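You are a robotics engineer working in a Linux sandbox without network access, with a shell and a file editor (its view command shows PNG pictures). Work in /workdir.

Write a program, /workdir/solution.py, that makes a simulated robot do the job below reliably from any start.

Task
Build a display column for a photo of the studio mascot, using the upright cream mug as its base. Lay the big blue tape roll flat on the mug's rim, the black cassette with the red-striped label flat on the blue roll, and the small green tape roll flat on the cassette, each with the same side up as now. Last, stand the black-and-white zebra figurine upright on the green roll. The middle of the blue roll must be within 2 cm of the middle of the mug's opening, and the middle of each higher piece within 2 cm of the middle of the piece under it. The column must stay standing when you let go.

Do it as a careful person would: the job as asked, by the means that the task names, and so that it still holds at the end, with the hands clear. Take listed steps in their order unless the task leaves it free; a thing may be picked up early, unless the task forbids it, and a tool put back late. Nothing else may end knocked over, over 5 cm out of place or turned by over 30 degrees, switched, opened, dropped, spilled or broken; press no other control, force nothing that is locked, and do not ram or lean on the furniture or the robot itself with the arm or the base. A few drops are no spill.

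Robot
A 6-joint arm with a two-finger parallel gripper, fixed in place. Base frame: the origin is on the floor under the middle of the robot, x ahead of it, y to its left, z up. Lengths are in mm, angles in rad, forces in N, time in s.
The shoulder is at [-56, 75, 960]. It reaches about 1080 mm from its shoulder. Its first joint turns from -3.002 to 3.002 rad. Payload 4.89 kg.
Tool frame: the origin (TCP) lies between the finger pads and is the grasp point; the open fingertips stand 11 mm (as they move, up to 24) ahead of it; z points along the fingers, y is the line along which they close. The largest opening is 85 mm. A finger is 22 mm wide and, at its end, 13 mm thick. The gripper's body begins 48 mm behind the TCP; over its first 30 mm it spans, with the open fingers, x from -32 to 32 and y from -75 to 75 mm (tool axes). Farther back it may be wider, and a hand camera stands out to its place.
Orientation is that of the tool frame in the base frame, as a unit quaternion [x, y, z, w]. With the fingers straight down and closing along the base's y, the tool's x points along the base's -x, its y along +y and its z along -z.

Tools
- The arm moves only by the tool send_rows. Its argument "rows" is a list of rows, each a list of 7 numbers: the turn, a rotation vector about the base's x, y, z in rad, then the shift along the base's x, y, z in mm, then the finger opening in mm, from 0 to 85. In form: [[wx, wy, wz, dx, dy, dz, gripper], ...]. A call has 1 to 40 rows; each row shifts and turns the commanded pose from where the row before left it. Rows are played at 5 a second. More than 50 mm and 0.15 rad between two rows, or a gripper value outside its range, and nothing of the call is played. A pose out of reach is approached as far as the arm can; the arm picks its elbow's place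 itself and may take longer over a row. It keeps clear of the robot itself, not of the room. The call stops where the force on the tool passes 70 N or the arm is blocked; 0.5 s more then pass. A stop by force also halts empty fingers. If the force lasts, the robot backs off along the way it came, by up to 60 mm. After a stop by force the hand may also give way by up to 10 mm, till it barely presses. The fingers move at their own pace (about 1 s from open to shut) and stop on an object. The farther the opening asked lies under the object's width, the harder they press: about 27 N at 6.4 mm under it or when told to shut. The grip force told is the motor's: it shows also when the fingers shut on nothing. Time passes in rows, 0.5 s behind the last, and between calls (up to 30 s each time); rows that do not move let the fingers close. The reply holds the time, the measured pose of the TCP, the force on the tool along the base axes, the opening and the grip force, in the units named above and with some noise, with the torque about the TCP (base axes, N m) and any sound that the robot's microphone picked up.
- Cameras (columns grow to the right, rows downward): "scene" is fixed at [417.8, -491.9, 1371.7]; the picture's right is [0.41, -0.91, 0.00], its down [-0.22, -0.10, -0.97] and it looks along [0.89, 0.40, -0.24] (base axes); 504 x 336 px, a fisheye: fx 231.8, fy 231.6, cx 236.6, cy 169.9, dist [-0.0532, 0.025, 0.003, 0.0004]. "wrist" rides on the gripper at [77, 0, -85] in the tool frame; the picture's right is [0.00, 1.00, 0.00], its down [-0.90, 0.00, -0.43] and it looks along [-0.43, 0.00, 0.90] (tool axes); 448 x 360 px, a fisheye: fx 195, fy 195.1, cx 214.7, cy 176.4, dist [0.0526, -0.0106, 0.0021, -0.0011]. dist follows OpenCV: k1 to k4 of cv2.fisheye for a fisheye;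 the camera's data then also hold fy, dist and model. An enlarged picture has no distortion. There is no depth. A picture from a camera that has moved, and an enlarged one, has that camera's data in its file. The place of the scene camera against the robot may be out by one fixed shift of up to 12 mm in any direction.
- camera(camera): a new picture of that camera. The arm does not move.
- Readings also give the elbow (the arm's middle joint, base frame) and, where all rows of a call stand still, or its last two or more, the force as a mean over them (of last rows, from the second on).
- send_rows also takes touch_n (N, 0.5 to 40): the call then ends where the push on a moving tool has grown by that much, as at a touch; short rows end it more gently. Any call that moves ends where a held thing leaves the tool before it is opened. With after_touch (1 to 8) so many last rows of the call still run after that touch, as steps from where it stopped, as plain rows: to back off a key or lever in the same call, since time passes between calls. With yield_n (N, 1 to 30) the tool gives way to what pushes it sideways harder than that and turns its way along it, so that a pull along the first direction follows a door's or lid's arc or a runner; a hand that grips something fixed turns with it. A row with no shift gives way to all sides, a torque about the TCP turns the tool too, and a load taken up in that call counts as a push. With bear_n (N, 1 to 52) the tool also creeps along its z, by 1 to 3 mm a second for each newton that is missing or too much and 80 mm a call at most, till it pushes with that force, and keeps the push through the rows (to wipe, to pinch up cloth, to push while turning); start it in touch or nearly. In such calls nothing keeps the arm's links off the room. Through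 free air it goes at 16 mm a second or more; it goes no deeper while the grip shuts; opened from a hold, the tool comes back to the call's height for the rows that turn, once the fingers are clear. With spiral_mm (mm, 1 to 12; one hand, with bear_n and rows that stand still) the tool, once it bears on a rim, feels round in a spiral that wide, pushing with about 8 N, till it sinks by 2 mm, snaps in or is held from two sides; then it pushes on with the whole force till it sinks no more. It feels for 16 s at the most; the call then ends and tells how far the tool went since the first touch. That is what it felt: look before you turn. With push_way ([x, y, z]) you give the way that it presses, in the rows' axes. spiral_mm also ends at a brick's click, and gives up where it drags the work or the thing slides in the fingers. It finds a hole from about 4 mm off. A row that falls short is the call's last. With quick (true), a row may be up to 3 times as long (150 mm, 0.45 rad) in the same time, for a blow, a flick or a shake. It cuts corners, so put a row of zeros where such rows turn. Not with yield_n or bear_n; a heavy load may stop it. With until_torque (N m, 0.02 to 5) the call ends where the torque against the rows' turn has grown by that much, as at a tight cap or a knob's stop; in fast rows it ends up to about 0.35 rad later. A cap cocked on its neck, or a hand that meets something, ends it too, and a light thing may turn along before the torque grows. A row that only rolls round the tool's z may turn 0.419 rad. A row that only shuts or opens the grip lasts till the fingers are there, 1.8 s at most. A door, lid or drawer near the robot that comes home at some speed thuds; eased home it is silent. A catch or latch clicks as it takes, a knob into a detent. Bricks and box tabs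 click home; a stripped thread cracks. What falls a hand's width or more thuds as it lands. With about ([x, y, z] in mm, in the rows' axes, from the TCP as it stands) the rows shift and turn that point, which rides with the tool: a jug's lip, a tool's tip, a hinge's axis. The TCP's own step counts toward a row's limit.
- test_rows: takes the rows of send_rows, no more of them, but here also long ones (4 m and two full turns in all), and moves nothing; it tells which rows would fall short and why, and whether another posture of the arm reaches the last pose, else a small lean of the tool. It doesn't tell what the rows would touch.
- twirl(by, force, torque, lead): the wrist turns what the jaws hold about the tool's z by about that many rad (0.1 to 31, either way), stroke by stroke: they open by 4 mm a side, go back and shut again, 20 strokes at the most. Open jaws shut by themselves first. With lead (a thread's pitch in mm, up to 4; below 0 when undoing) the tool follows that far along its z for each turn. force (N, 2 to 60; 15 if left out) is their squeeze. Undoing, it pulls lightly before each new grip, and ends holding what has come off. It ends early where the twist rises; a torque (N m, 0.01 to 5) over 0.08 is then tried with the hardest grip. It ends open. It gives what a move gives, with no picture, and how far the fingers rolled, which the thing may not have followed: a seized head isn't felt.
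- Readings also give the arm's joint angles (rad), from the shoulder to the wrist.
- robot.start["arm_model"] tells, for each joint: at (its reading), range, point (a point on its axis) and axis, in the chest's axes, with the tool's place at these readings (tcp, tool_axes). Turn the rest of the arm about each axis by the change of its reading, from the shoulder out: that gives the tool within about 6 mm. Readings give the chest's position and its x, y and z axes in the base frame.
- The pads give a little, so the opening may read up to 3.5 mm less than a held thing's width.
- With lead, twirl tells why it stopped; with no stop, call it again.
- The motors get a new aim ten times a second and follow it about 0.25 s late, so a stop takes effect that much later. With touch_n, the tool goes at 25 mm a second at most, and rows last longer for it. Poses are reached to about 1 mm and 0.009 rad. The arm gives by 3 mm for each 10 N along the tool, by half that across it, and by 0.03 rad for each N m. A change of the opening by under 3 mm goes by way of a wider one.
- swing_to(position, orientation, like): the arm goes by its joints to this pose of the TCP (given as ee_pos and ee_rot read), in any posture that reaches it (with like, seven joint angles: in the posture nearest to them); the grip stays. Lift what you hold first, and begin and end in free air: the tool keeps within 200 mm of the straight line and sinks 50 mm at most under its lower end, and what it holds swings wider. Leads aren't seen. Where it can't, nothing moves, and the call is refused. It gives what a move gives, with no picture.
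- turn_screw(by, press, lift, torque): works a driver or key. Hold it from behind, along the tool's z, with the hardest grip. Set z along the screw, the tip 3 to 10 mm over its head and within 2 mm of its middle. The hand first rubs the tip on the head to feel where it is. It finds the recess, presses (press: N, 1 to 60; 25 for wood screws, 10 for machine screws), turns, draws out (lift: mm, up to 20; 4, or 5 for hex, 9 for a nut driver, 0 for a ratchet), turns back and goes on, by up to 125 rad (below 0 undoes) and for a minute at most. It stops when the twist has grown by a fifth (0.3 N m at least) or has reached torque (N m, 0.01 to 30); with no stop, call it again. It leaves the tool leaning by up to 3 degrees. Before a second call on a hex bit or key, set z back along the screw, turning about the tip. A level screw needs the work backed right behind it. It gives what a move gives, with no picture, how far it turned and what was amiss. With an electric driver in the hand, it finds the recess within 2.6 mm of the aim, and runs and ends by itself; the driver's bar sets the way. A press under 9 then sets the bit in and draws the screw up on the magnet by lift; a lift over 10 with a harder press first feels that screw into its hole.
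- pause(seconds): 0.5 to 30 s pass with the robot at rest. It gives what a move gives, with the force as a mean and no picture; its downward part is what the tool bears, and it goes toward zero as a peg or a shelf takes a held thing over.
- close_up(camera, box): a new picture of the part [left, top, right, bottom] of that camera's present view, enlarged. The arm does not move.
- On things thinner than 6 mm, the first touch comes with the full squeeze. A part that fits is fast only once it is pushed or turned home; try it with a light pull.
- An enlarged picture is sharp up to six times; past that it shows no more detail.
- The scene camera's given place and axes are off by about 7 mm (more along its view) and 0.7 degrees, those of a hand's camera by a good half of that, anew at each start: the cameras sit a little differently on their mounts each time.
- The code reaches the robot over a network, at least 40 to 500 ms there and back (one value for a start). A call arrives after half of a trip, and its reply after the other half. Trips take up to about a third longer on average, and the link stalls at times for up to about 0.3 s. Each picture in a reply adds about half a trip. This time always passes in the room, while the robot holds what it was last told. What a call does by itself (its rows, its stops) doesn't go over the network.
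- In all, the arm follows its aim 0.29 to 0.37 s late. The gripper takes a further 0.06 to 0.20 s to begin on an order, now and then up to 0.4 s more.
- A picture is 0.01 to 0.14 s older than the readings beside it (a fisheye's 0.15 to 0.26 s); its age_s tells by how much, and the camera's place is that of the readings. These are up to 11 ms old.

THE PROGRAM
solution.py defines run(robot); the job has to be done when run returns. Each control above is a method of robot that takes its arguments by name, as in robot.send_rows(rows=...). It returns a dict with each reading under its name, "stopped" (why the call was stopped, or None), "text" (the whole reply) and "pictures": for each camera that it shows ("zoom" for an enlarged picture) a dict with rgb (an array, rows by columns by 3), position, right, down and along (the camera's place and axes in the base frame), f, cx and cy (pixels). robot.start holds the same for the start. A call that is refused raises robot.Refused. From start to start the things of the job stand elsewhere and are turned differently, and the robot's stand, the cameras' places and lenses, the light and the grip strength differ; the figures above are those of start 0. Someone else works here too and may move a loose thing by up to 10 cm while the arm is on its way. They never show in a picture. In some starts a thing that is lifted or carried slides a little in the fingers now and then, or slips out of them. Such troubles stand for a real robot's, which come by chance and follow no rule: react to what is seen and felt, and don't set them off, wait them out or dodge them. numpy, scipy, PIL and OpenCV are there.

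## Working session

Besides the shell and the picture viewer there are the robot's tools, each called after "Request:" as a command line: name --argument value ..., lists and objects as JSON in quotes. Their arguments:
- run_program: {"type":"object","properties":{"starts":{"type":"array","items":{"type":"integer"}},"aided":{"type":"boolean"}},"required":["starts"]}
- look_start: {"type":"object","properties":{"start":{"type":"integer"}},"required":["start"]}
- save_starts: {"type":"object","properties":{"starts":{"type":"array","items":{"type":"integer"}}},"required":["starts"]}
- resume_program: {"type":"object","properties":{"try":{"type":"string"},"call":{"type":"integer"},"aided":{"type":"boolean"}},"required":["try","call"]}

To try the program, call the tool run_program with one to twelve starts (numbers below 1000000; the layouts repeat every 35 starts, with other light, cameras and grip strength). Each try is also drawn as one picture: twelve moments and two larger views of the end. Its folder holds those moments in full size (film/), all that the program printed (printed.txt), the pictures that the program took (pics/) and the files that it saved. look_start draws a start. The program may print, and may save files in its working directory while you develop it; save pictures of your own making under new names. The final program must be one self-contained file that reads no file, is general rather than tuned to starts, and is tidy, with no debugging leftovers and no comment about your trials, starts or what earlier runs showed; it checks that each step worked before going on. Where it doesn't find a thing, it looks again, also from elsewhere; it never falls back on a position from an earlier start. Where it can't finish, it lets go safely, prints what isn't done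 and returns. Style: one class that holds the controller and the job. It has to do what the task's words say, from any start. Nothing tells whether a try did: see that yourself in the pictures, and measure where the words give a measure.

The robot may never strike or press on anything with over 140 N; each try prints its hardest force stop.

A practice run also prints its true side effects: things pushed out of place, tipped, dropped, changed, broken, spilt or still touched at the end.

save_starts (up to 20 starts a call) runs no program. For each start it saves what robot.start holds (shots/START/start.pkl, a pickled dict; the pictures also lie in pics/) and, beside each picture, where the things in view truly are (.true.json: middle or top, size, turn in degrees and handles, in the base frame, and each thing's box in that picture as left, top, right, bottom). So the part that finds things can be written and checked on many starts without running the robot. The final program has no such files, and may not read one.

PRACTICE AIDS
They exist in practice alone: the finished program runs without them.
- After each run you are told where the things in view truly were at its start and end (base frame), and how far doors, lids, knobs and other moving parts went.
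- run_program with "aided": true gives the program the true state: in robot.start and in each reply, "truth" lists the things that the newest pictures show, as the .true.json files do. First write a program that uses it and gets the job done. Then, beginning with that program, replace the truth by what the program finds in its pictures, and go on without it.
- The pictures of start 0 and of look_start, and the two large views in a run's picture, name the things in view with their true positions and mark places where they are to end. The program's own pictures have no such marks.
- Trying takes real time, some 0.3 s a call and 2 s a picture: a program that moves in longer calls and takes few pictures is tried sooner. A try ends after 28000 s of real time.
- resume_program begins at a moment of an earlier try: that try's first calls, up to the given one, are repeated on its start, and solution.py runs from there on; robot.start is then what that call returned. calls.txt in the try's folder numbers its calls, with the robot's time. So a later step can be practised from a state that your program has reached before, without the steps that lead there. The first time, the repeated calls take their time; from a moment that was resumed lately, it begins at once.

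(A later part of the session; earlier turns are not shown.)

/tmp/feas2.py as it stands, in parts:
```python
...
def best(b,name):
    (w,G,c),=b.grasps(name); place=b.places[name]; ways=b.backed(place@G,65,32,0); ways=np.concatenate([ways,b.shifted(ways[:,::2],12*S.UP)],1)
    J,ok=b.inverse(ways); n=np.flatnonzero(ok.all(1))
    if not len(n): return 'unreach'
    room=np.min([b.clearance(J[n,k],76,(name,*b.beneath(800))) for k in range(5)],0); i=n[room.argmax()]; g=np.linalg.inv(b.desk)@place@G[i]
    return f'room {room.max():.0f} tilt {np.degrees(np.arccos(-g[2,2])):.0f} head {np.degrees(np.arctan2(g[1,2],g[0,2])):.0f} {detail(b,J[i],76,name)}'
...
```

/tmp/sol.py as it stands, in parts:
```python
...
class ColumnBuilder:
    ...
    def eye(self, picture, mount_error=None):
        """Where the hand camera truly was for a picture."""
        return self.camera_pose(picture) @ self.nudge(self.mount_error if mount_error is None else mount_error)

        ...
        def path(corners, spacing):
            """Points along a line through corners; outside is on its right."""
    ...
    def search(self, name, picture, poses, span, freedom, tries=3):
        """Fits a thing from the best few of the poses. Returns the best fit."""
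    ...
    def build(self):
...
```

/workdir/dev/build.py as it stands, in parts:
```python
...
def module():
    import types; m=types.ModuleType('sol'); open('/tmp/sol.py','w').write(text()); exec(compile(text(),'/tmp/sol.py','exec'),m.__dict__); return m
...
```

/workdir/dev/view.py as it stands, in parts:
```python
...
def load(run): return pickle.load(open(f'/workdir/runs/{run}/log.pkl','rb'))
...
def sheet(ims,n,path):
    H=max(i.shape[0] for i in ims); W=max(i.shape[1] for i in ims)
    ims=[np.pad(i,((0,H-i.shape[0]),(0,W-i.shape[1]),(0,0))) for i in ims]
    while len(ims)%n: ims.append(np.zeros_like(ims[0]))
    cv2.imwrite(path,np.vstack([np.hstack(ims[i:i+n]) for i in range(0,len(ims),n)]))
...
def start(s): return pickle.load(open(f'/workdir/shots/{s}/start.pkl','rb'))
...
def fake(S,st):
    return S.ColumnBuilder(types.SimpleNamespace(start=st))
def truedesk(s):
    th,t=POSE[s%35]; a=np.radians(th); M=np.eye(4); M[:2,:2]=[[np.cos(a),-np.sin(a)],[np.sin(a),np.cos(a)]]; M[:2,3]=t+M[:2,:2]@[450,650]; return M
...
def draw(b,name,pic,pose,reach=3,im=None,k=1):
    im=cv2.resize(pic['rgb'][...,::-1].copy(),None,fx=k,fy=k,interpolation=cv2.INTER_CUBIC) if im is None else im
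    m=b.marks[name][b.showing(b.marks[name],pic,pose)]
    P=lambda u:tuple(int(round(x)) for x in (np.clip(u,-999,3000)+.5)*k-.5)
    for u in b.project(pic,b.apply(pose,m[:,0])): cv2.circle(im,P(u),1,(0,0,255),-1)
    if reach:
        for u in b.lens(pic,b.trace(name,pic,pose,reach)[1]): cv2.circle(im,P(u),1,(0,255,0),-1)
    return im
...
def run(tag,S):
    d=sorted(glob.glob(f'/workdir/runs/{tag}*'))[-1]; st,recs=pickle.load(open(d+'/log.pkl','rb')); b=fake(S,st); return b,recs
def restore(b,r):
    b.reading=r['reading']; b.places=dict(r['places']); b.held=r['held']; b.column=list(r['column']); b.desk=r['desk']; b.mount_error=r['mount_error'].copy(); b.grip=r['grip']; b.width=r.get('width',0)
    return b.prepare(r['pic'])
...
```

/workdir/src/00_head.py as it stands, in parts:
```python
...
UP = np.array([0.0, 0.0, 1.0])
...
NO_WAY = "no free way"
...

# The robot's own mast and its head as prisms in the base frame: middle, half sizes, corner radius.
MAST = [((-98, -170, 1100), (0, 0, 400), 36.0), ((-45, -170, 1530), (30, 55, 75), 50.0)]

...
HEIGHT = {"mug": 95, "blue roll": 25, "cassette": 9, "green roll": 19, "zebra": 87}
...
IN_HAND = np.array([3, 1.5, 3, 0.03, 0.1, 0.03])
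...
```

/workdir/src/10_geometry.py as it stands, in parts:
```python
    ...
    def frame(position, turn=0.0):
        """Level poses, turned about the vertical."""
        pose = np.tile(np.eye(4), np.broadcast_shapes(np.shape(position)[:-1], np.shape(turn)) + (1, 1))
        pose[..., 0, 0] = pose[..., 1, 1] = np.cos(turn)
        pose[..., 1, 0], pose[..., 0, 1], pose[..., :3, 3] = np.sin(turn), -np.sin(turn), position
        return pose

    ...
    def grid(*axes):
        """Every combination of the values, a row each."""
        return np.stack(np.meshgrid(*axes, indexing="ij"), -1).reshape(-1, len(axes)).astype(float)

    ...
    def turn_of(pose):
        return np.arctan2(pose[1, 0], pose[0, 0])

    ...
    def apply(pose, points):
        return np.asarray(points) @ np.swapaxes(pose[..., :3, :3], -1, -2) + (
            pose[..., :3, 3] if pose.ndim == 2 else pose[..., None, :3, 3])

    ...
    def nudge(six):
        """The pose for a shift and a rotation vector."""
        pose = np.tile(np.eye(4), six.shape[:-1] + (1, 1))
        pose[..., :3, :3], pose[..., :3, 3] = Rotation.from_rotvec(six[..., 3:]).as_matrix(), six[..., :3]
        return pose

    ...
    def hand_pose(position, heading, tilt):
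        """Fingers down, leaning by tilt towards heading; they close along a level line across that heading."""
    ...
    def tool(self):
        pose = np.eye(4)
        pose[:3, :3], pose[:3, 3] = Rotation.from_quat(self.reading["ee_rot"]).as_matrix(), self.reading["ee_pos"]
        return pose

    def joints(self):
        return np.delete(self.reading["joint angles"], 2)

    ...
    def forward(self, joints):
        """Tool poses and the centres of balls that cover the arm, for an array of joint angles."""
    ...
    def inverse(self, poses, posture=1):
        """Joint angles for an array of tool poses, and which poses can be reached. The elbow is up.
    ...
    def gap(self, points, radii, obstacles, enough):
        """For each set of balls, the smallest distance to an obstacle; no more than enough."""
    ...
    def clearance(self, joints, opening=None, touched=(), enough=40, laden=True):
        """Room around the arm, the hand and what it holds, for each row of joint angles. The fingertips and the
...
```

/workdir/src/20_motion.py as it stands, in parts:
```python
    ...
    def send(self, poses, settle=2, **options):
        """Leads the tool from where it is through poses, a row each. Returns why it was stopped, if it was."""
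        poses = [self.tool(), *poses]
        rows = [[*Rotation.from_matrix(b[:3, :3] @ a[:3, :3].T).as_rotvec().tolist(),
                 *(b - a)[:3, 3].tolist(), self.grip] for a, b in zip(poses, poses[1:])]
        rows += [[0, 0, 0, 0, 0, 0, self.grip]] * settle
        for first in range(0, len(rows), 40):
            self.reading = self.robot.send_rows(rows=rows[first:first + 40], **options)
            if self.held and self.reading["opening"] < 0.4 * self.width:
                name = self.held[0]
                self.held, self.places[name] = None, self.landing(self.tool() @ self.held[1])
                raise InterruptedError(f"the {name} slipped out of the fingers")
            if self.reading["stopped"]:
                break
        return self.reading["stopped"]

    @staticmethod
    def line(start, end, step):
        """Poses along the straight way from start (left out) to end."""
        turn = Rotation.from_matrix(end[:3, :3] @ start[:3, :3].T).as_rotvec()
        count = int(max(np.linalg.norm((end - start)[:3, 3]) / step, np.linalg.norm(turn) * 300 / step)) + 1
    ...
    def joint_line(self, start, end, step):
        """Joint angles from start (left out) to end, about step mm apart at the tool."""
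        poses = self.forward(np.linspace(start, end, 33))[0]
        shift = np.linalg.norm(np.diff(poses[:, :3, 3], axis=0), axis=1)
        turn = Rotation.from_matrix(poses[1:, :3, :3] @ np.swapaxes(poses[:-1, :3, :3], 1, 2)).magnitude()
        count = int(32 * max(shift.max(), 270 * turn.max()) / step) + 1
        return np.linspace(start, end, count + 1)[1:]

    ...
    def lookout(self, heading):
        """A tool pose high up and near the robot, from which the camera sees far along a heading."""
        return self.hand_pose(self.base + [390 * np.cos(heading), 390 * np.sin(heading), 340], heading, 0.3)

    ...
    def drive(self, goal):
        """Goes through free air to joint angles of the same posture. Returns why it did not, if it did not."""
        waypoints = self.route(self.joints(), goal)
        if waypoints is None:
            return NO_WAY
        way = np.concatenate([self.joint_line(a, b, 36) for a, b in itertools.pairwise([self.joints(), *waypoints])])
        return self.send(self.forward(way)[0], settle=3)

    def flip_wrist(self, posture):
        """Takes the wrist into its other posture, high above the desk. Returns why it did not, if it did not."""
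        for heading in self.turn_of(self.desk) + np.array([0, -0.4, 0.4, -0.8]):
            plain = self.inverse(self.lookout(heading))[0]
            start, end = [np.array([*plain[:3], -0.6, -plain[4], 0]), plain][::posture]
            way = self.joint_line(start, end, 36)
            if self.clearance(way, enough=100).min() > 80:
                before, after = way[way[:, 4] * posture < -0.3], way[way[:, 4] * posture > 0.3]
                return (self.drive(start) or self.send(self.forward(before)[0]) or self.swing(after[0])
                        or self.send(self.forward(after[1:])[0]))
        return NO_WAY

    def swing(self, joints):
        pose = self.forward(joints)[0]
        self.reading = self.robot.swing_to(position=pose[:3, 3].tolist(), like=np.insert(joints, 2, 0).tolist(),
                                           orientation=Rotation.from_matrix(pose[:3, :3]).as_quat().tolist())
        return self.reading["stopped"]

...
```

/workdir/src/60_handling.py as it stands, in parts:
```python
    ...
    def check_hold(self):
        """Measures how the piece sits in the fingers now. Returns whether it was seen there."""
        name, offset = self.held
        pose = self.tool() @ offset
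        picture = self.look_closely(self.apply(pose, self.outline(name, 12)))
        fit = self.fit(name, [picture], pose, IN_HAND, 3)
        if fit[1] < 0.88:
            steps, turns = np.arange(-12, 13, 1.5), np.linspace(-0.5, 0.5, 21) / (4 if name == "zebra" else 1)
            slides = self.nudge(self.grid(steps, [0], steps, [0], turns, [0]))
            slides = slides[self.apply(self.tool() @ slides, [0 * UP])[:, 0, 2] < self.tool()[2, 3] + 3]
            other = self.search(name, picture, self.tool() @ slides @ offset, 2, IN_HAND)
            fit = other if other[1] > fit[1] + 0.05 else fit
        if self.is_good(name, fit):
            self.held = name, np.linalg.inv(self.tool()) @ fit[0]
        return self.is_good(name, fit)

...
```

```bash
cd /workdir/dev && cat > /tmp/m5.py <<'E'
import sys,re; sys.path.insert(0,'/workdir/dev')
from view import *; import build
from scipy.optimize import least_squares
S=build.module(); np.set_printoptions(suppress=True,precision=1,linewidth=150)
b=fake(S,start(12)); C={};F={}
for s in(23,12):
    C[s]=[];F[s]=[]
    for way,t in pickle.load(open(f'/workdir/runs/022_start{s}/mast.pkl','rb')):
        m=re.search(r"row (\d+): the arm would meet the robot's body; short by ([\d.]+) mm",t)
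        if m:
            k=int(m[1])-1; P=b.forward(way[k-1:k+1])[0][:,:3,3]; L=np.linalg.norm(P[1]-P[0]); 
            C[s].append(way[k]+(way[k-1]-way[k])*min(float(m[2])/L,1)); F[s]+=list(way[12:k])
        elif 'short' in t or 'REF' in t: pass
        else: F[s]+=list(way[12:])
    C[s]=np.array(C[s]); F[s]=np.array(F[s]); print(s,len(C[s]),len(F[s]))
def obs(p): return [(b.frame([p[0],p[1],1100]),np.array([0,0,400.]),p[2]),(b.frame([p[3],p[4],(p[5]+p[6])/2]),np.array([p[7],p[8],(p[6]-p[5])/2]),p[9])]
def cl(p,J,each=False):
    _,B,R=b.forward(J); return [b.gap(B,R,[o],100) for o in obs(p)] if each else b.gap(B,R,obs(p),100)
for s in C:
    p0=np.array([-98,-170,30,-60,-170,1480,1590,20,40,40.])
    r=least_squares(lambda p:np.r_[cl(p,C[s]),np.minimum(cl(p,F[s][::3]),0)*.5,.02*(p-p0)],p0,loss='soft_l1',f_scale=3,diff_step=1e-3)
    print(s,r.x); e=cl(r.x,C[s]); print(np.percentile(e,[0,5,25,50,75,95,100]),np.percentile(cl(r.x,F[s]),[0,1,5]))
    w=np.array(cl(r.x,C[s],True)); print('head contacts',(w[1]<w[0]).sum(),np.percentile(e[w[1]<w[0]],[0,5,25,50,75,95,100]))
    if s==23: p=r.x
    else: print('cross',np.percentile(cl(p,C[s]),[0,5,25,50,75,95,100]))
    for j,x in zip(C[s],e):
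        if x>15: print(np.round(j,2).tolist(),round(x))
E
python3 /tmp/m5.py
```

```text
23 153 1894
12 151 1967
23 [ -97.3 -168.4   26.  -115.6  -98.5 1450.6 1547.8  -38.6  -48.4  186. ]
[-25.9 -10.4  -2.6   0.6   7.6  19.6  36.5] [-37.5 -16.   -2.5]
head contacts 51 [-11.1  -8.7  -2.5   0.5  11.7  19.6  24.3]
[-1.89, 0.35, 1.27, 2.23, 1.6, 0.19] 20
[-1.87, -0.22, 1.82, 2.16, 1.43, 0.17] 37
[-1.93, -0.14, 1.87, 2.15, 1.66, 0.05] 24
[-1.85, -0.29, 1.77, 2.23, 1.59, -0.05] 16
[-1.87, -0.22, 1.76, 2.24, 1.62, -0.06] 24
[-1.92, -0.17, 1.74, 1.99, 1.58, -0.23] 25
[-1.91, -0.17, 1.89, 2.18, 1.47, 0.04] 28
[-1.89, 0.34, 1.32, 2.02, 1.54, -0.13] 22
[-1.9, 0.32, 1.11, 1.85, 1.56, -0.06] 19
[-1.91, 0.3, 0.98, 1.74, 1.57, -0.09] 16
[-1.92, -0.16, 1.71, 1.75, 1.75, 0.15] 20
12 [ -93.4 -168.4   26.5 -112.9 -163.9 1478.5 1767.8    5.  -112.7  159.8]
[-25.9 -14.4  -3.7   0.7   5.9  23.3  31.7] [-39.2 -17.   -2. ]
head contacts 33 [-6.5 -5.7 -2.3  0.   1.8 16.8 28. ]
cross [-26.2 -21.1  -8.5  -0.2   6.3  19.   35.7]
[-1.9, 0.35, 1.27, 2.23, 1.6, 0.19] 16
[-1.88, -0.22, 1.82, 2.16, 1.43, 0.17] 32
[-1.93, -0.15, 1.87, 2.15, 1.66, 0.05] 19
[-1.48, -0.22, 1.47, 1.42, 1.56, 0.16] 21
[-1.85, -0.29, 1.77, 2.23, 1.59, -0.05] 27
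[-1.88, -0.22, 1.76, 2.23, 1.62, -0.06] 31
[-1.91, 0.29, 1.0, 1.38, 1.72, -0.08] 23
[-1.88, -0.2, 1.7, 1.98, 1.64, -0.21] 30
[-1.92, -0.17, 1.74, 1.99, 1.58, -0.23] 21
[-1.91, 0.3, 0.93, 1.27, 1.42, 0.08] 23
[-1.91, -0.17, 1.89, 2.18, 1.47, 0.04] 23
[-1.93, 0.27, 1.01, 1.36, 1.45, 0.09] 20
[-1.85, -0.3, 1.77, 1.67, 1.41, 0.03] 26
[-1.9, 0.34, 1.32, 2.02, 1.54, -0.13] 19
[-1.85, -0.27, 1.71, 1.77, 1.4, 0.21] 28
[-1.9, 0.32, 1.11, 1.85, 1.56, -0.06] 23
[-1.91, 0.3, 0.98, 1.74, 1.57, -0.09] 24
[-1.92, -0.16, 1.7, 1.75, 1.75, 0.14] 20
[-1.91, 0.28, 1.28, 1.51, 1.57, -0.07] 23
```

```bash
cd /workdir/dev && cat >> /tmp/m5.py <<'E'
print('----')
CC=np.concatenate([C[23],C[12]]); FF=np.concatenate([F[23],F[12]])[::3]
_,B,R=b.forward(CC)
d=np.hypot(B[...,0]+97,B[...,1]+168)
k=(d-R+np.maximum(B[...,2]-1600,0)).argmin(1); dd=(d-R)[np.arange(len(k)),k]; z=B[np.arange(len(k)),k]
for i in np.unique(k):
    m=(k==i); lo=m&(z[:,2]<1400); hi=m&(z[:,2]>=1400)
    print(i,'r',R[i],'low',np.sort(dd[lo]).round()[::max(1,lo.sum()//8)],'high',[(int(a),*np.round(q).astype(int).tolist()) for a,q in zip(dd[hi],z[hi])][:5])
E
python3 /tmp/m5.py | sed -n '/----/,$p'
```

```text
----
6 r 68 low [24. 26. 26. 26. 26. 26. 27. 27. 28.] high []
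7 r 68 low [-1. 16. 21. 24. 26. 28. 31. 34. 55.] high []
8 r 68 low [20. 21. 24. 24. 24. 25. 34. 35. 37. 37.] high []
9 r 68 low [17. 18. 19. 20. 20. 20. 22. 22. 23. 24. 25. 25.] high []
11 r 46 low [50. 52. 53. 53. 53. 53. 53. 53. 54.] high [(86, 35, -176, 1421), (65, 13, -188, 1412), (52, -3, -198, 1423), (59, 6, -188, 1427)]
12 r 46 low [35. 35.] high [(72, 20, -188, 1428), (52, -5, -205, 1418), (46, -7, -188, 1414), (86, 32, -198, 1437), (74, 22, -184, 1428)]
13 r 46 low [] high [(61, 6, -197, 1428), (104, 51, -195, 1463), (122, 70, -151, 1455), (96, 45, -171, 1440), (109, 58, -176, 1459)]
14 r 46 low [32. 33. 34. 34. 34. 34. 35. 35.] high [(49, -13, -212, 1426), (68, 16, -187, 1414), (43, -11, -193, 1434), (51, -12, -215, 1446), (112, 61, -175, 1474)]
15 r 46 low [32. 33. 33. 34. 34. 34. 34. 34. 35. 35.] high [(125, 74, -155, 1468), (66, 14, -185, 1412), (46, -7, -192, 1408), (127, 76, -161, 1464), (133, 80, -135, 1452)]
16 r 46 low [49. 50. 50. 51. 51. 51. 53. 54. 60. 60. 61.] high [(125, 74, -162, 1474), (55, -9, -218, 1412), (66, 7, -212, 1442), (48, -10, -205, 1426)]
17 r 46 low [62. 62. 63.] high []
20 r 46 low [] high [(72, 12, -121, 1631), (36, -34, -221, 1409), (59, -35, -254, 1430), (56, -39, -252, 1402), (54, -38, -249, 1404)]
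```

```bash
cd /workdir/dev && cat >> /tmp/m5.py <<'E'
print('====')
def obs2(p,r): return [(b.frame([-97,-168,1100]),np.array([0,0,400.]),r),(b.frame(p[:3]),np.abs(p[3:6]),abs(p[6]))]
_,BC,R=b.forward(CC); _,BF,R=b.forward(FF[b.gap(b.forward(FF)[1],R,obs2(np.array([-50,-168,1525,40,60,70,50.]),0)[1:],100)<20])
for r in (36,45):
  hit=b.gap(BC,R,obs2(np.zeros(7),52)[:1],100)>0
  p0=np.array([-50,-168,1525,30,30,50,30.])
  f=lambda p:np.r_[(lambda e:np.where(e>0,2*e,e))(b.gap(BC[hit],R,obs2(p,r),100)),np.minimum(b.gap(BF,R,obs2(p,r)[1:],100)+5,0)*.3,.1*(p-p0)]
  p=least_squares(f,p0,loss='soft_l1',f_scale=8,diff_step=1e-3).x
  print(r,p,hit.sum(),np.percentile(b.gap(BC[hit],R,obs2(p,r),100),[0,5,25,50,75,95,100]),np.percentile(b.gap(BC,R,obs2(p,r),100),[0,5,25,50,75,95,100]))
  print([int(b.gap(b.forward(fake(S,start(s)).joints()[None])[1],R,obs2(p,r),100)[0]) for s in range(35)])
E
python3 /tmp/m5.py | sed -n '/====/,$p'
```

```text
====
36 [ -51.   -84.9 1517.5   27.2    0.    81.7   44.4] 72 [-20.4 -12.6  -6.5  -2.4   4.5  15.1  23.9] [-36.6 -20.8 -12.2  -8.3  -2.    8.9  23.9]
[25, 41, 23, 0, 27, 35, -1, 21, 20, 2, 7, 8, 62, 19, 36, 33, 30, -2, 25, 25, 27, 40, 17, 64, 12, 16, 27, 48, 4, 17, 20, 36, -10, 23, 0]
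45 [ -67.4  -65.1 1565.7   12.6    0.   128.2   77.4] 72 [-36.5 -12.9  -5.2  -0.4   4.6  12.4  17.4] [-45.6 -29.9 -20.3 -14.2  -6.8   6.5  17.4]
[0, 41, 2, -9, 18, 26, 0, 8, 11, -12, 3, -9, 25, 12, 8, 8, 15, -5, 19, 16, -1, 29, 19, 52, -3, 19, 18, 35, -9, -4, 5, 10, -11, -2, -9]
```

```bash
cd /workdir/dev && cat >> /tmp/m5.py <<'E'
print('####')
def obs3(p,r): return [(b.frame([-97,-168,1100]),np.array([0,0,400.]),r),(b.frame([-97,-168,0],p[0])@b.frame([p[1],0,p[2]]),np.abs(p[3:6]),abs(p[6]))]
for s in C:
  _,BC,R=b.forward(C[s]); _,BF,R=b.forward(F[s][::2])
  hit=b.gap(BC,R,obs3(np.zeros(7),52)[:1],100)>0
  for pan in(-1,0,.7):
    p0=np.array([pan,50,1530,20,40,55,40.])
    f=lambda p:np.r_[(lambda e:np.where(e>0,1*e,e))(b.gap(BC[hit],R,obs3(p,26),100)),np.minimum(b.gap(BF,R,obs3(p,26)[1:],100),0)*.5,.1*(p-p0)]
    r=least_squares(f,p0+.01,loss='soft_l1',f_scale=8,diff_step=1e-3); p=r.x
    print(s,round(r.cost),np.round(p,2).tolist(),hit.sum(),np.percentile(b.gap(BC[hit],R,obs3(p,26),100),[0,5,25,50,75,95,100]))
A={};
for s in(23,12):
    A[s]=[(lambda m:int(m[1]) if m else 99)(re.search(r"\(row (\d+): the arm would meet",t)) for w,t in pickle.load(open(f'/workdir/runs/022_start{s}/mast.pkl','rb'))]
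print([(a,c) for a,c in zip(A[23],A[12]) if abs(a-c)>1])
E
python3 /tmp/m5.py | sed -n '/####/,$p'
```

```text
####
23 1255 [-0.62, 29.42, 1505.16, -0.0, 94.14, 61.26, 35.58] 39 [-10.9  -8.5  -3.3   2.4   8.4  19.8  31.2]
23 1317 [1.04, 68.76, 1500.42, 43.69, 64.52, 53.42, 8.11] 39 [-10.   -6.9  -2.7   1.9  10.5  21.7  33.4]
23 1272 [1.01, 22.58, 1506.19, 90.89, 67.17, 57.99, 3.38] 39 [-13.2  -8.3  -2.4   1.2   7.4  22.2  34.5]
12 3601 [0.94, -4.22, 1594.68, 14.6, -2.02, 122.17, 76.91] 33 [-14.7 -14.1  -4.8  16.7  27.1  38.4  50.1]
12 1559 [0.99, 45.4, 1521.64, -85.87, -38.71, 74.88, 14.49] 33 [-10.1  -8.   -2.1   4.3  13.3  25.1  34.1]
12 1457 [2.59, -15.53, 1516.89, 37.73, 136.72, 72.48, -0.02] 33 [-9.3 -6.5 -1.9  3.5 10.9 24.1 32.4]
[(29, 32), (26, 28), (28, 30), (27, 29), (36, 32), (25, 28), (35, 37), (21, 23), (25, 22), (21, 23), (38, 99), (27, 29), (31, 36), (23, 25), (19, 22), (19, 21), (27, 23), (30, 26), (25, 23), (26, 28), (26, 29), (25, 27), (25, 27), (28, 31), (24, 27), (37, 99), (36, 40), (32, 35), (27, 29), (25, 29), (29, 33), (34, 39), (27, 31)]
```

```bash
cd /workdir && python3 - <<'E'
def sub(f,a,b,n=1):
    s=open(f).read(); assert s.count(a)>=1,(f,a); open(f,'w').write(s.replace(a,b) if n==0 else s.replace(a,b,n))
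sub('src/00_head.py','MAST = [((-98, -170, 1100), (0, 0, 400), 36.0), ((-45, -170, 1530), (30, 55, 75), 50.0)]','MAST = [((-97, -168, 1100), (0, 0, 400), 40.0), ((-97, -168, 1522), (0, 0, 64), 110.0)]')
sub('src/00_head.py','and its head as prisms','and the room in which its head turns, as prisms')
E
cd dev; cat > /tmp/m6.py <<'E'
import sys; sys.path.insert(0,'/workdir/dev')
from view import *; import build
S=build.module(); np.set_printoptions(suppress=True,precision=2,linewidth=150)
for s in range(35):
    st=start(s); b=fake(S,st); D=truedesk(s); T=b.tool(); v=T[:3,3]-b.base
    m=b.clearance(b.joints()[None],enough=99)[0].round()
    b.desk=D; S.MAST,keep=[],S.MAST
    ring=[b.clearance(b.inverse(np.array([b.hand_pose(b.base+[r*np.cos(h),r*np.sin(h),z],h,.3) for h in np.arange(-1.6,1.8,.1)]))[0],enough=300).min().round() for r,z in((390,340),(480,340),(480,120),(550,120))]
    S.MAST=keep
    print(s,b.joints(),'r',np.hypot(*v[:2]).round(),'z',T[2,3].round(),'mast',m,'base',(np.linalg.inv(D)@[*b.base,1])[:2].round(),np.array(ring))
E
python3 /tmp/m6.py
```

```text
0 [1.   0.01 1.74 1.75 1.57 1.  ] r 508.0 z 1072.0 mast 74.0 base [-390. -650.] [230. 230. 188. 152.]
1 [-1.64 -0.22  1.89  1.67  1.57 -1.64] r 421.0 z 1095.0 mast 66.0 base [-340.    0.] [190. 102.  80.  13.]
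2 [-0.68 -0.07  1.79  1.72  1.57 -0.68] r 476.0 z 1085.0 mast 73.0 base [-391. -149.] [231. 170. 143.  73.]
3 [ 0.07 -0.16  1.36  1.2   1.57  0.07] r 419.0 z 1279.0 mast 41.0 base [-408. -808.] [252. 256. 197. 166.]
4 [-1.18 -0.11  1.26  1.15  1.57 -1.18] r 433.0 z 1299.0 mast 61.0 base [-358. -458.] [210. 214. 182. 130.]
5 [-1.14 -0.22  1.58  1.37  1.57 -1.14] r 415.0 z 1212.0 mast 73.0 base [-408. -808.] [252. 256. 197. 166.]
6 [-1.65  0.18  1.48  1.67  1.57 -1.65] r 584.0 z 1098.0 mast 36.0 base [-458.  -57.] [296. 223. 198. 128.]
7 [-0.89  0.02  1.35  1.37  1.57 -0.89] r 511.0 z 1221.0 mast 72.0 base [-457. -808.] [295. 300. 226. 187.]
8 [-1.9  -0.1   1.77  1.67  1.57 -1.9 ] r 466.0 z 1104.0 mast 16.0 base [-558. -358.] [300. 300. 279. 267.]
9 [ 0.96 -0.06  1.38  1.32  1.57  0.96] r 473.0 z 1239.0 mast 51.0 base [-490. -750.] [300. 300. 249. 203.]
10 [-1.5  -0.28  1.36  1.09  1.57 -1.5 ] r 358.0 z 1310.0 mast 6.0 base [-408. -808.] [252. 256. 197. 166.]
11 [-0.15 -0.13  1.51  1.38  1.57 -0.15] r 450.0 z 1214.0 mast 53.0 base [-358. -808.] [210. 214. 176. 125.]
12 [-0.78 -0.25  1.92  1.68  1.57 -0.78] r 409.0 z 1089.0 mast 99.0 base [-500. -789.] [300. 300. 257. 209.]
13 [-1.05  0.09  1.62  1.71  1.57 -1.05] r 542.0 z 1086.0 mast 66.0 base [-341.    0.] [190. 102.  80.  13.]
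14 [-0.62 -0.35  1.44  1.09  1.57 -0.62] r 329.0 z 1299.0 mast 83.0 base [-408. -808.] [252. 256. 197. 166.]
15 [-0.87 -0.1   1.39  1.28  1.57 -0.87] r 453.0 z 1251.0 mast 81.0 base [-341. -500.] [191. 191. 169. 120.]
16 [-1.1  -0.32  1.41  1.09  1.57 -1.1 ] r 340.0 z 1303.0 mast 67.0 base [-409. -757.] [252. 257. 197. 167.]
17 [-1.76  0.12  1.59  1.71  1.57 -1.76] r 554.0 z 1087.0 mast 42.0 base [-551. -489.] [300. 300. 277. 258.]
18 [-1.27 -0.13  1.42  1.29  1.57 -1.27] r 444.0 z 1248.0 mast 54.0 base [-458. -807.] [296. 300. 226. 187.]
19 [-0.84  0.08  1.74  1.81  1.57 -0.84] r 531.0 z 1046.0 mast 73.0 base [-491. -350.] [300. 300. 267. 233.]
20 [-0.33 -0.34  1.4   1.06  1.57 -0.33] r 329.0 z 1310.0 mast 75.0 base [-408. -808.] [252. 256. 197. 166.]
21 [-0.29  0.08  1.5   1.59  1.57 -0.29] r 544.0 z 1135.0 mast 89.0 base [-341. -200.] [191. 135. 108.  39.]
22 [-1.76 -0.21  1.76  1.55  1.57 -1.76] r 423.0 z 1142.0 mast 32.0 base [-459.   42.] [278. 189. 186. 116.]
23 [0.1  0.13 1.68 1.81 1.57 0.1 ] r 553.0 z 1046.0 mast 99.0 base [-390. -650.] [231. 231. 188. 153.]
24 [-0.15 -0.06  1.45  1.4   1.57 -0.15] r 481.0 z 1211.0 mast 62.0 base [-458. -858.] [296. 300. 221. 187.]
25 [-1.55  0.29  1.5   1.79  1.57 -1.55] r 618.0 z 1039.0 mast 39.0 base [-551. -490.] [300. 300. 277. 258.]
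26 [-1.18 -0.11  1.26  1.15  1.57 -1.18] r 433.0 z 1301.0 mast 61.0 base [-358. -757.] [210. 214. 176. 130.]
27 [0.04 0.09 1.48 1.56 1.57 0.04] r 546.0 z 1145.0 mast 97.0 base [-509. -393.] [300. 300. 269. 242.]
28 [-0.05 -0.17  1.54  1.37  1.57 -0.05] r 432.0 z 1215.0 mast 45.0 base [-359. -808.] [210. 214. 176. 125.]
29 [-0.38 -0.14  1.72  1.58  1.57 -0.38] r 454.0 z 1135.0 mast 63.0 base [-240.  100.] [ 65.  -8. -19. -61.]
30 [-0.41 -0.01  1.73  1.71  1.57 -0.41] r 501.0 z 1087.0 mast 71.0 base [-491. -650.] [300. 300. 250. 204.]
31 [-0.67 -0.36  1.47  1.11  1.57 -0.67] r 330.0 z 1291.0 mast 83.0 base [-409. -757.] [253. 257. 197. 167.]
32 [ 0.9  -0.13  1.51  1.38  1.57  0.9 ] r 449.0 z 1215.0 mast 32.0 base [-391. -800.] [231. 231. 188. 153.]
33 [-0.33 -0.21  1.52  1.31  1.57 -0.33] r 411.0 z 1237.0 mast 62.0 base [-358. -458.] [210. 214. 182. 130.]
34 [ 0.46 -0.07  1.46  1.38  1.57  0.46] r 473.0 z 1215.0 mast 49.0 base [-408. -593.] [246. 246. 197. 166.]
```

```bash
cd /workdir && cat > /tmp/ed.py <<'E'
def sub(f,a,b,n=1):
    f='/workdir/src/'+f; s=open(f).read(); assert s.count(a)>=1,(f,a); open(f,'w').write(s.replace(a,b) if n==0 else s.replace(a,b,n))
E
python3 - <<'E'
import sys; sys.path.insert(0,'/tmp')
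from ed import sub
sub('20_motion.py','''        """A tool pose high up and near the robot, from which the camera sees far along a heading."""
        return self.hand_pose(self.base + [390 * np.cos(heading), 390 * np.sin(heading), 340], heading, 0.3)''',
'''        """A tool pose high up, near the robot and clear of its mast, from which the camera sees along a heading."""
        bearing = np.clip(heading, -0.75, 0.6)
        return self.hand_pose(self.base + [390 * np.cos(bearing), 390 * np.sin(bearing), 340], heading, 0.3)''')
sub('20_motion.py','''            if self.reading["stopped"]:
                break
        return self.reading["stopped"]

    @staticmethod
    def line''','''            if self.reading["stopped"]:
                return self.reading["stopped"]
            if "out of reach" in self.reading["text"] and np.linalg.norm((poses[-1] - self.tool())[:3, 3]) > 4:
                return NO_WAY
        return None

    @staticmethod
    def line''')
E
cd dev; cat > /tmp/m7.py <<'E'
import sys; sys.path.insert(0,'/workdir/dev')
from view import *; import build
S=build.module(); np.set_printoptions(suppress=True,precision=2,linewidth=150)
for s in range(35):
    st=start(s); b=fake(S,st); D=truedesk(s)
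    ways=[b.joint_line(b.joints(),b.inverse(b.lookout(h))[0],20) for h in np.arange(-1.8,1.81,.3)]
    m=min(b.clearance(w,enough=99).min() for w in ways); ok=all(b.inverse(b.lookout(h))[1] for h in np.arange(-1.8,1.81,.3))
    b.desk=D; a=min(b.clearance(w,enough=99).min() for w in ways)
    fl=[]
    for heading in b.turn_of(D) + np.array([0, -0.4, 0.4, -0.8]):
        plain=b.inverse(b.lookout(heading))[0]; way=b.joint_line(np.array([*plain[:3], -0.6, -plain[4], 0]), plain,36); fl.append(int(b.clearance(way,enough=100).min()))
    print(s,int(m),int(a),ok,fl,end=' || ')
E
python3 /tmp/m7.py; python3 /tmp/feas.py 12 17 25 6 22 34 27 4
```

```text
0 19 19 True [83, 82, 57, 53] || 1 32 32 True [83, 82, 57, 53] || 2 32 32 True [83, 82, 57, 53] || 3 32 32 True [52, 69, 83, 75] || 4 32 32 True [52, 69, 83, 75] || 5 32 32 True [52, 69, 83, 75] || 6 32 32 True [53, 69, 83, 76] || 7 32 32 True [53, 69, 83, 76] || 8 23 23 True [52, 69, 83, 76] || 9 16 16 True [83, 82, 57, 53] || 10 10 10 True [52, 69, 83, 75] || 11 32 32 True [53, 69, 83, 76] || 12 32 32 True [75, 79, 69, 81] || 13 32 32 True [83, 82, 57, 53] || 14 32 32 True [53, 69, 83, 76] || 15 32 32 True [83, 82, 57, 53] || 16 32 32 True [53, 69, 83, 76] || 17 32 32 True [75, 79, 69, 81] || 18 32 32 True [53, 69, 83, 76] || 19 32 32 True [83, 82, 57, 53] || 20 32 32 True [52, 69, 83, 75] || 21 32 32 True [83, 82, 57, 53] || 22 22 22 True [52, 69, 83, 75] || 23 32 32 True [83, 82, 57, 53] || 24 32 32 True [52, 69, 83, 75] || 25 32 32 True [75, 79, 69, 81] || 26 32 32 True [52, 69, 83, 76] || 27 32 32 True [39, 58, 43, 83] || 28 32 32 True [52, 69, 83, 75] || 29 32 18 True [29, 9, 19, 41] || 30 32 32 True [83, 82, 57, 53] || 31 32 32 True [52, 69, 83, 76] || 32 13 13 True [83, 82, 57, 53] || 33 32 32 True [52, 69, 83, 76] ||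 34 26 26 True [39, 58, 44, 84] || 12 | blue c2.0 t0 put35 | cass c2.0 t0 put34 | t68 xz0.7 | PULL p-1 room14 to [ 203. -276.] route 2 | gree c2.1 t0 put34 | zebr c6.6 t65 put24 d12 | 21.0
17 | blue c2.0 t0 put27 | cass c2.3 t17 put25 | t60 xz0.3 | PULL p1 room10 to [ 203. -276.] route 2 | gree c2.4 t17 put25 | zebr c6.5 t65 put14 d12 | 17.1
25 | blue c2.0 t0 put14 | cass c2.8 t17 put14 | t68 xz0.7 | PULL p-1 room14 to [ 203. -225.] route 2 | gree c2.5 t17 put15 | zebr c6.5 t65 put13 d12 | 11.9
6 | blue c1.9 t0 put35 | cass c3.8 t17 put34 | t56 xz-0.6 | PULL p1 room14 to [ 203. -223.] route 2 | gree c2.0 t0 put34 | zebr NOGRASP | 19.3
22 | blue c1.9 t0 put35 | cass c2.6 t0 put34 | t60 xz0.3 | PULL p1 room12 to [ 204. -275.] route 2 | gree c2.1 t0 put34 | zebr NOGRASP | 24.6
34 | blue c2.0 t0 put34 | cass c2.9 t17 put35 | t56 xz0.6 | PULL p-1 room20 to [ 201. -280.] route 4 | gree c2.0 t0 put35 | zebr c5.4 t65 put28 d12 | 28.7
27 | blue c1.9 t0 put34 | cass c2.1 t0 put34 | t64 xz0.3 | PULL p-1 room9 to [ 205. -280.] route 2 | gree c2.0 t0 put34 | zebr c6.3 t65 put29 d12 | 29.7
4 | blue c2.0 t0 put34 | cass c3.8 t11 put35 | t44 xz-0.5 | PULL p1 room15 to [ 201. -223.] route 2 | gree c2.0 t0 put34 | zebr c5.4 t65 put21 d12 | 19.0
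```

```bash
cd /workdir && python3 - <<'E'
import sys; sys.path.insert(0,'/tmp')
from ed import sub
sub('20_motion.py','''        for heading in self.turn_of(self.desk) + np.array([0, -0.4, 0.4, -0.8]):
            plain = self.inverse(self.lookout(heading))[0]
            start, end = [np.array([*plain[:3], -0.6, -plain[4], 0]), plain][::posture]
            way = self.joint_line(start, end, 36)
            if self.clearance(way, enough=100).min() > 80:
                before, after = way[way[:, 4] * posture < -0.3], way[way[:, 4] * posture > 0.3]
                return (self.drive(start) or self.send(self.forward(before)[0]) or self.swing(after[0])
                        or self.send(self.forward(after[1:])[0]))
        return NO_WAY
''','''        ways = []
        for heading in (0, -0.3, 0.3, -0.6):
            plain = self.inverse(self.lookout(heading))[0]
            ways.append(self.joint_line(*[np.array([*plain[:3], -0.6, -plain[4], 0]), plain][::posture], 36))
        way = max(ways, key=lambda way: self.clearance(way, enough=100).min())
        if self.clearance(way).min() < 30:
            return NO_WAY
        before, after = way[way[:, 4] * posture < -0.3], way[way[:, 4] * posture > 0.3]
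        return (self.drive(before[0]) or self.send(self.forward(before[1:])[0]) or self.swing(after[0])
                or self.send(self.forward(after[1:])[0]))
''')
sub('60_handling.py','''        if fit[1] < 0.88:
            steps, turns = np.arange(-12, 13, 1.5), np.linspace(-0.5, 0.5, 21) / (4 if name == "zebra" else 1)
            slides = self.nudge(self.grid(steps, [0], steps, [0], turns, [0]))
            slides = slides[self.apply(self.tool() @ slides, [0 * UP])[:, 0, 2] < self.tool()[2, 3] + 3]
            other = self.search(name, picture, self.tool() @ slides @ offset, 2, IN_HAND)
            fit = other if other[1] > fit[1] + 0.05 else fit
''','''        for enough, shift, turn, gain in ((0.88, 12, 0.12 if name == "zebra" else 0.5, 0.05), (0.7, 24, 1.0, 0.15)):
            if fit[1] < enough:
                steps = np.arange(-shift, shift + 1, 1.5)
                slides = self.nudge(self.grid(steps, [0], steps, [0], np.arange(-turn, turn + 0.01, 0.04), [0]))
                slides = slides[slides[:, :3, 3] @ self.tool()[2, :3] < shift / 4]
                other = self.search(name, picture, self.tool() @ slides @ offset, 2, IN_HAND)
                fit = other if other[1] > fit[1] + gain else fit
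''')
E
cd dev; cat > /tmp/h1.py <<'E'
import sys,time; sys.path.insert(0,'/workdir/dev')
from view import *; import build
S=build.module(); np.set_printoptions(suppress=True,precision=1)
ims=[]
for a in sys.argv[1:]:
    tag,ks=a.split(':'); b,recs=run(tag,S)
    for k in map(int,ks.split(',')):
        r=recs[k]; p=restore(b,r); b.look_closely=lambda x:p; n=b.held[0]; last=[]
        ig=b.is_good; b.is_good=lambda nm,f:(last.append(f),ig(nm,f))[1]
        t=time.time(); ok=b.check_hold(); b.is_good=ig; f=last[-1]; T=r['truth'][n]
        c=b.apply(f[0],[12.5*(n=='zebra'),0,S.HEIGHT[n]/2])
        print(tag,k,n,ok,round(f[1],2),f[2],'err',c-T['centre'],'tilt',np.degrees(np.arccos(f[0][2,2])).round(),T['tilt'],round(time.time()-t,1))
        ims.append(draw(b,n,p,f[0],2))
sheet(ims[:6],3,'/tmp/o.png')
E
python3 /tmp/h1.py 021_start30:49,51,55,56,58,62,65,72,75,78
```

```text
021_start30 49 zebra True 0.82 47 err [ 1.1  4.8 -8.2] tilt 39.0 30 1.2
021_start30 51 zebra True 0.88 46 err [ -7.   -1.5 -11.5] tilt 41.0 30 1.2
021_start30 55 zebra True 0.88 49 err [-3.6  1.7 -9.1] tilt 38.0 27 1.2
021_start30 56 zebra True 0.98 43 err [-10.8 -11.  -19.1] tilt 42.0 27 1.2
021_start30 58 zebra True 0.98 45 err [-12.9  -7.2 -19. ] tilt 44.0 28 1.1
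021_start30 62 zebra True 0.95 42 err [-10.3 -10.8 -19.8] tilt 43.0 27 0.8
021_start30 65 zebra True 0.98 43 err [-14.4  -8.7 -19.1] tilt 44.0 29 0.9
021_start30 72 zebra True 0.92 45 err [-12.5  -8.2 -19.2] tilt 42.0 25 1.1
021_start30 75 zebra True 0.9 45 err [-10.2 -10.6 -20.3] tilt 41.0 23 0.8
021_start30 78 zebra True 0.92 45 err [-13.3  -8.  -19.5] tilt 42.0 25 0.9
```

View /tmp/o.png

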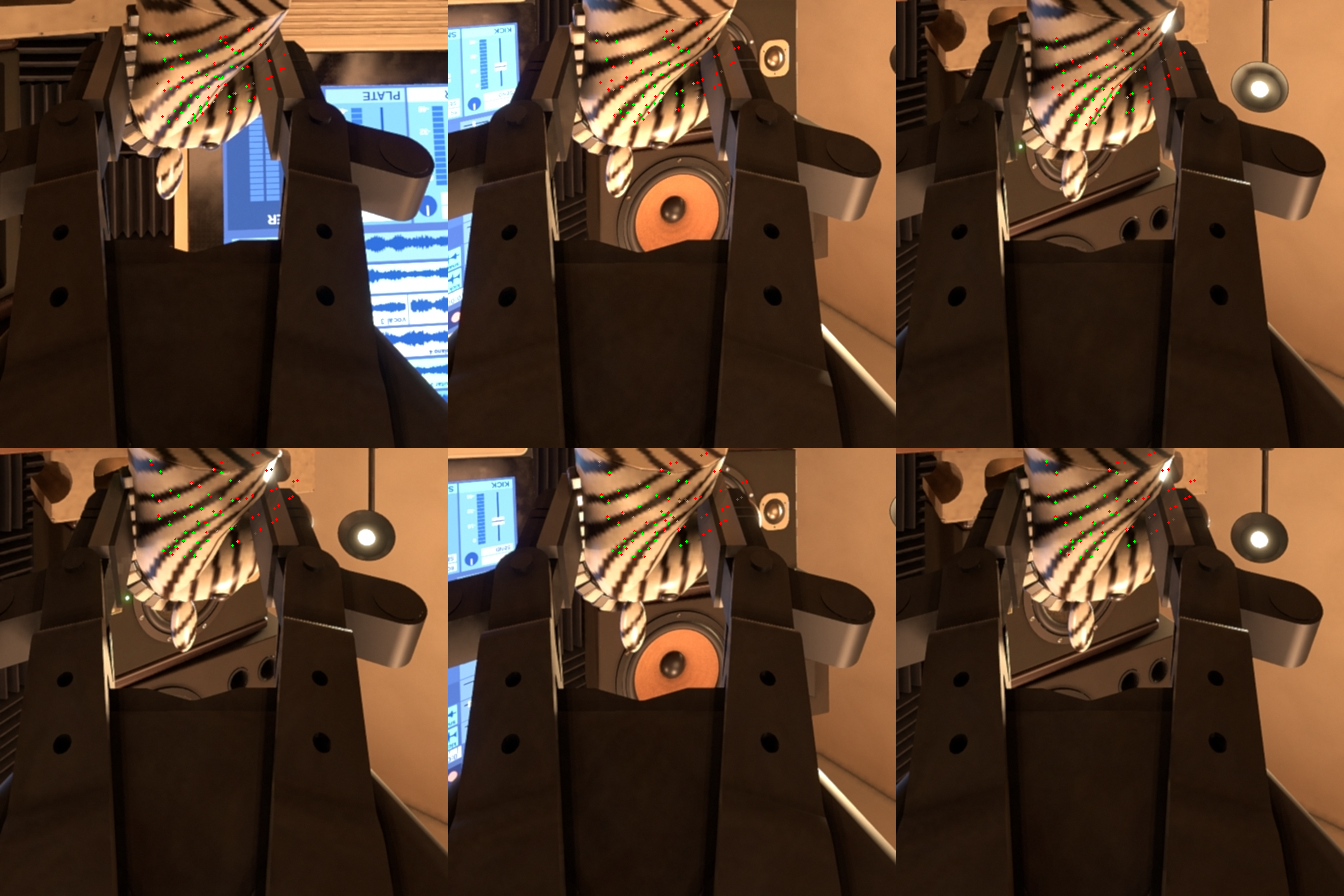

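```bash
cd /workdir/dev && cat > /tmp/h2.py <<'E'
import sys,time; sys.path.insert(0,'/workdir/dev')
from view import *; import build
S=build.module(); np.set_printoptions(suppress=True,precision=1)
ims=[]
for a in sys.argv[1:]:
    tag,ks=a.split(':'); b,recs=run(tag,S)
    for k in map(int,ks.split(',')):
        r=recs[k]; p=restore(b,r); n='zebra'; T=r['truth'][n]; best=[]
        for d in np.arange(-40,41,8):
          for dy in(-10,0,10):
            ax=b.frame([0,0,0],np.radians(d))[:3,:3]@b.tool()[:3,1]
            P=np.eye(4); R=Rot.from_rotvec(ax*np.radians(T['tilt'])).as_matrix()@b.frame([0,0,0],np.radians(T['yaw']+180+dy))[:3,:3]; P[:3,:3]=R; P[:3,3]=T['centre']-R@[12.5,0,43.5]
            f=b.fit(n,[p],P,S.IN_HAND*[1,1,1,2,1,2],3); best.append((f[1]*f[2]**.5,f))
        f=max(best,key=lambda x:x[0])[1]; c=b.apply(f[0],[12.5,0,43.5])
        D=np.linalg.inv(b.tool())@f[0]@np.linalg.inv(b.held[1])
        print(k,round(f[1],2),f[2],'err',c-T['centre'],'tilt',np.degrees(np.arccos(f[0][2,2])).round(),T['tilt'],'slide',D[:3,3],np.degrees(Rot.from_matrix(D[:3,:3]).as_rotvec()),r['reading']['opening'])
        ims.append(draw(b,n,p,f[0],2))
sheet(ims[:6],3,'/tmp/o.png')
E
python3 /tmp/h2.py 021_start30:49,51,55,56,58,72
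```

```text
49 0.99 78 err [ 0.6  0.1 -1. ] tilt 30.0 30 slide [11.9 -0.9  7.6] [-11.9  25.3  12.9] 42.7
51 0.99 84 err [ 0.4  0.2 -1.3] tilt 30.0 30 slide [11.1 -1.4  9.1] [-13.9  25.6  11.1] 42.3
55 0.98 81 err [-0.   0.5 -1. ] tilt 27.0 27 slide [10.2 -1.7  9.1] [-12.6  25.2   8.2] 41.3
56 1.0 78 err [ 0.3  0.6 -0.3] tilt 27.0 27 slide [ 8.2 -2.4  9. ] [-11.6  25.4   6.7] 39.7
58 1.0 78 err [ 0.7  0.8 -0.8] tilt 28.0 28 slide [ 8.1 -2.1  9.4] [-11.4  25.3   6.3] 39.7
72 1.0 80 err [ 1.3  0.5 -0.3] tilt 25.0 25 slide [ 8.4 -2.1 10.4] [-11.2  21.8   5.4] 39.7
```

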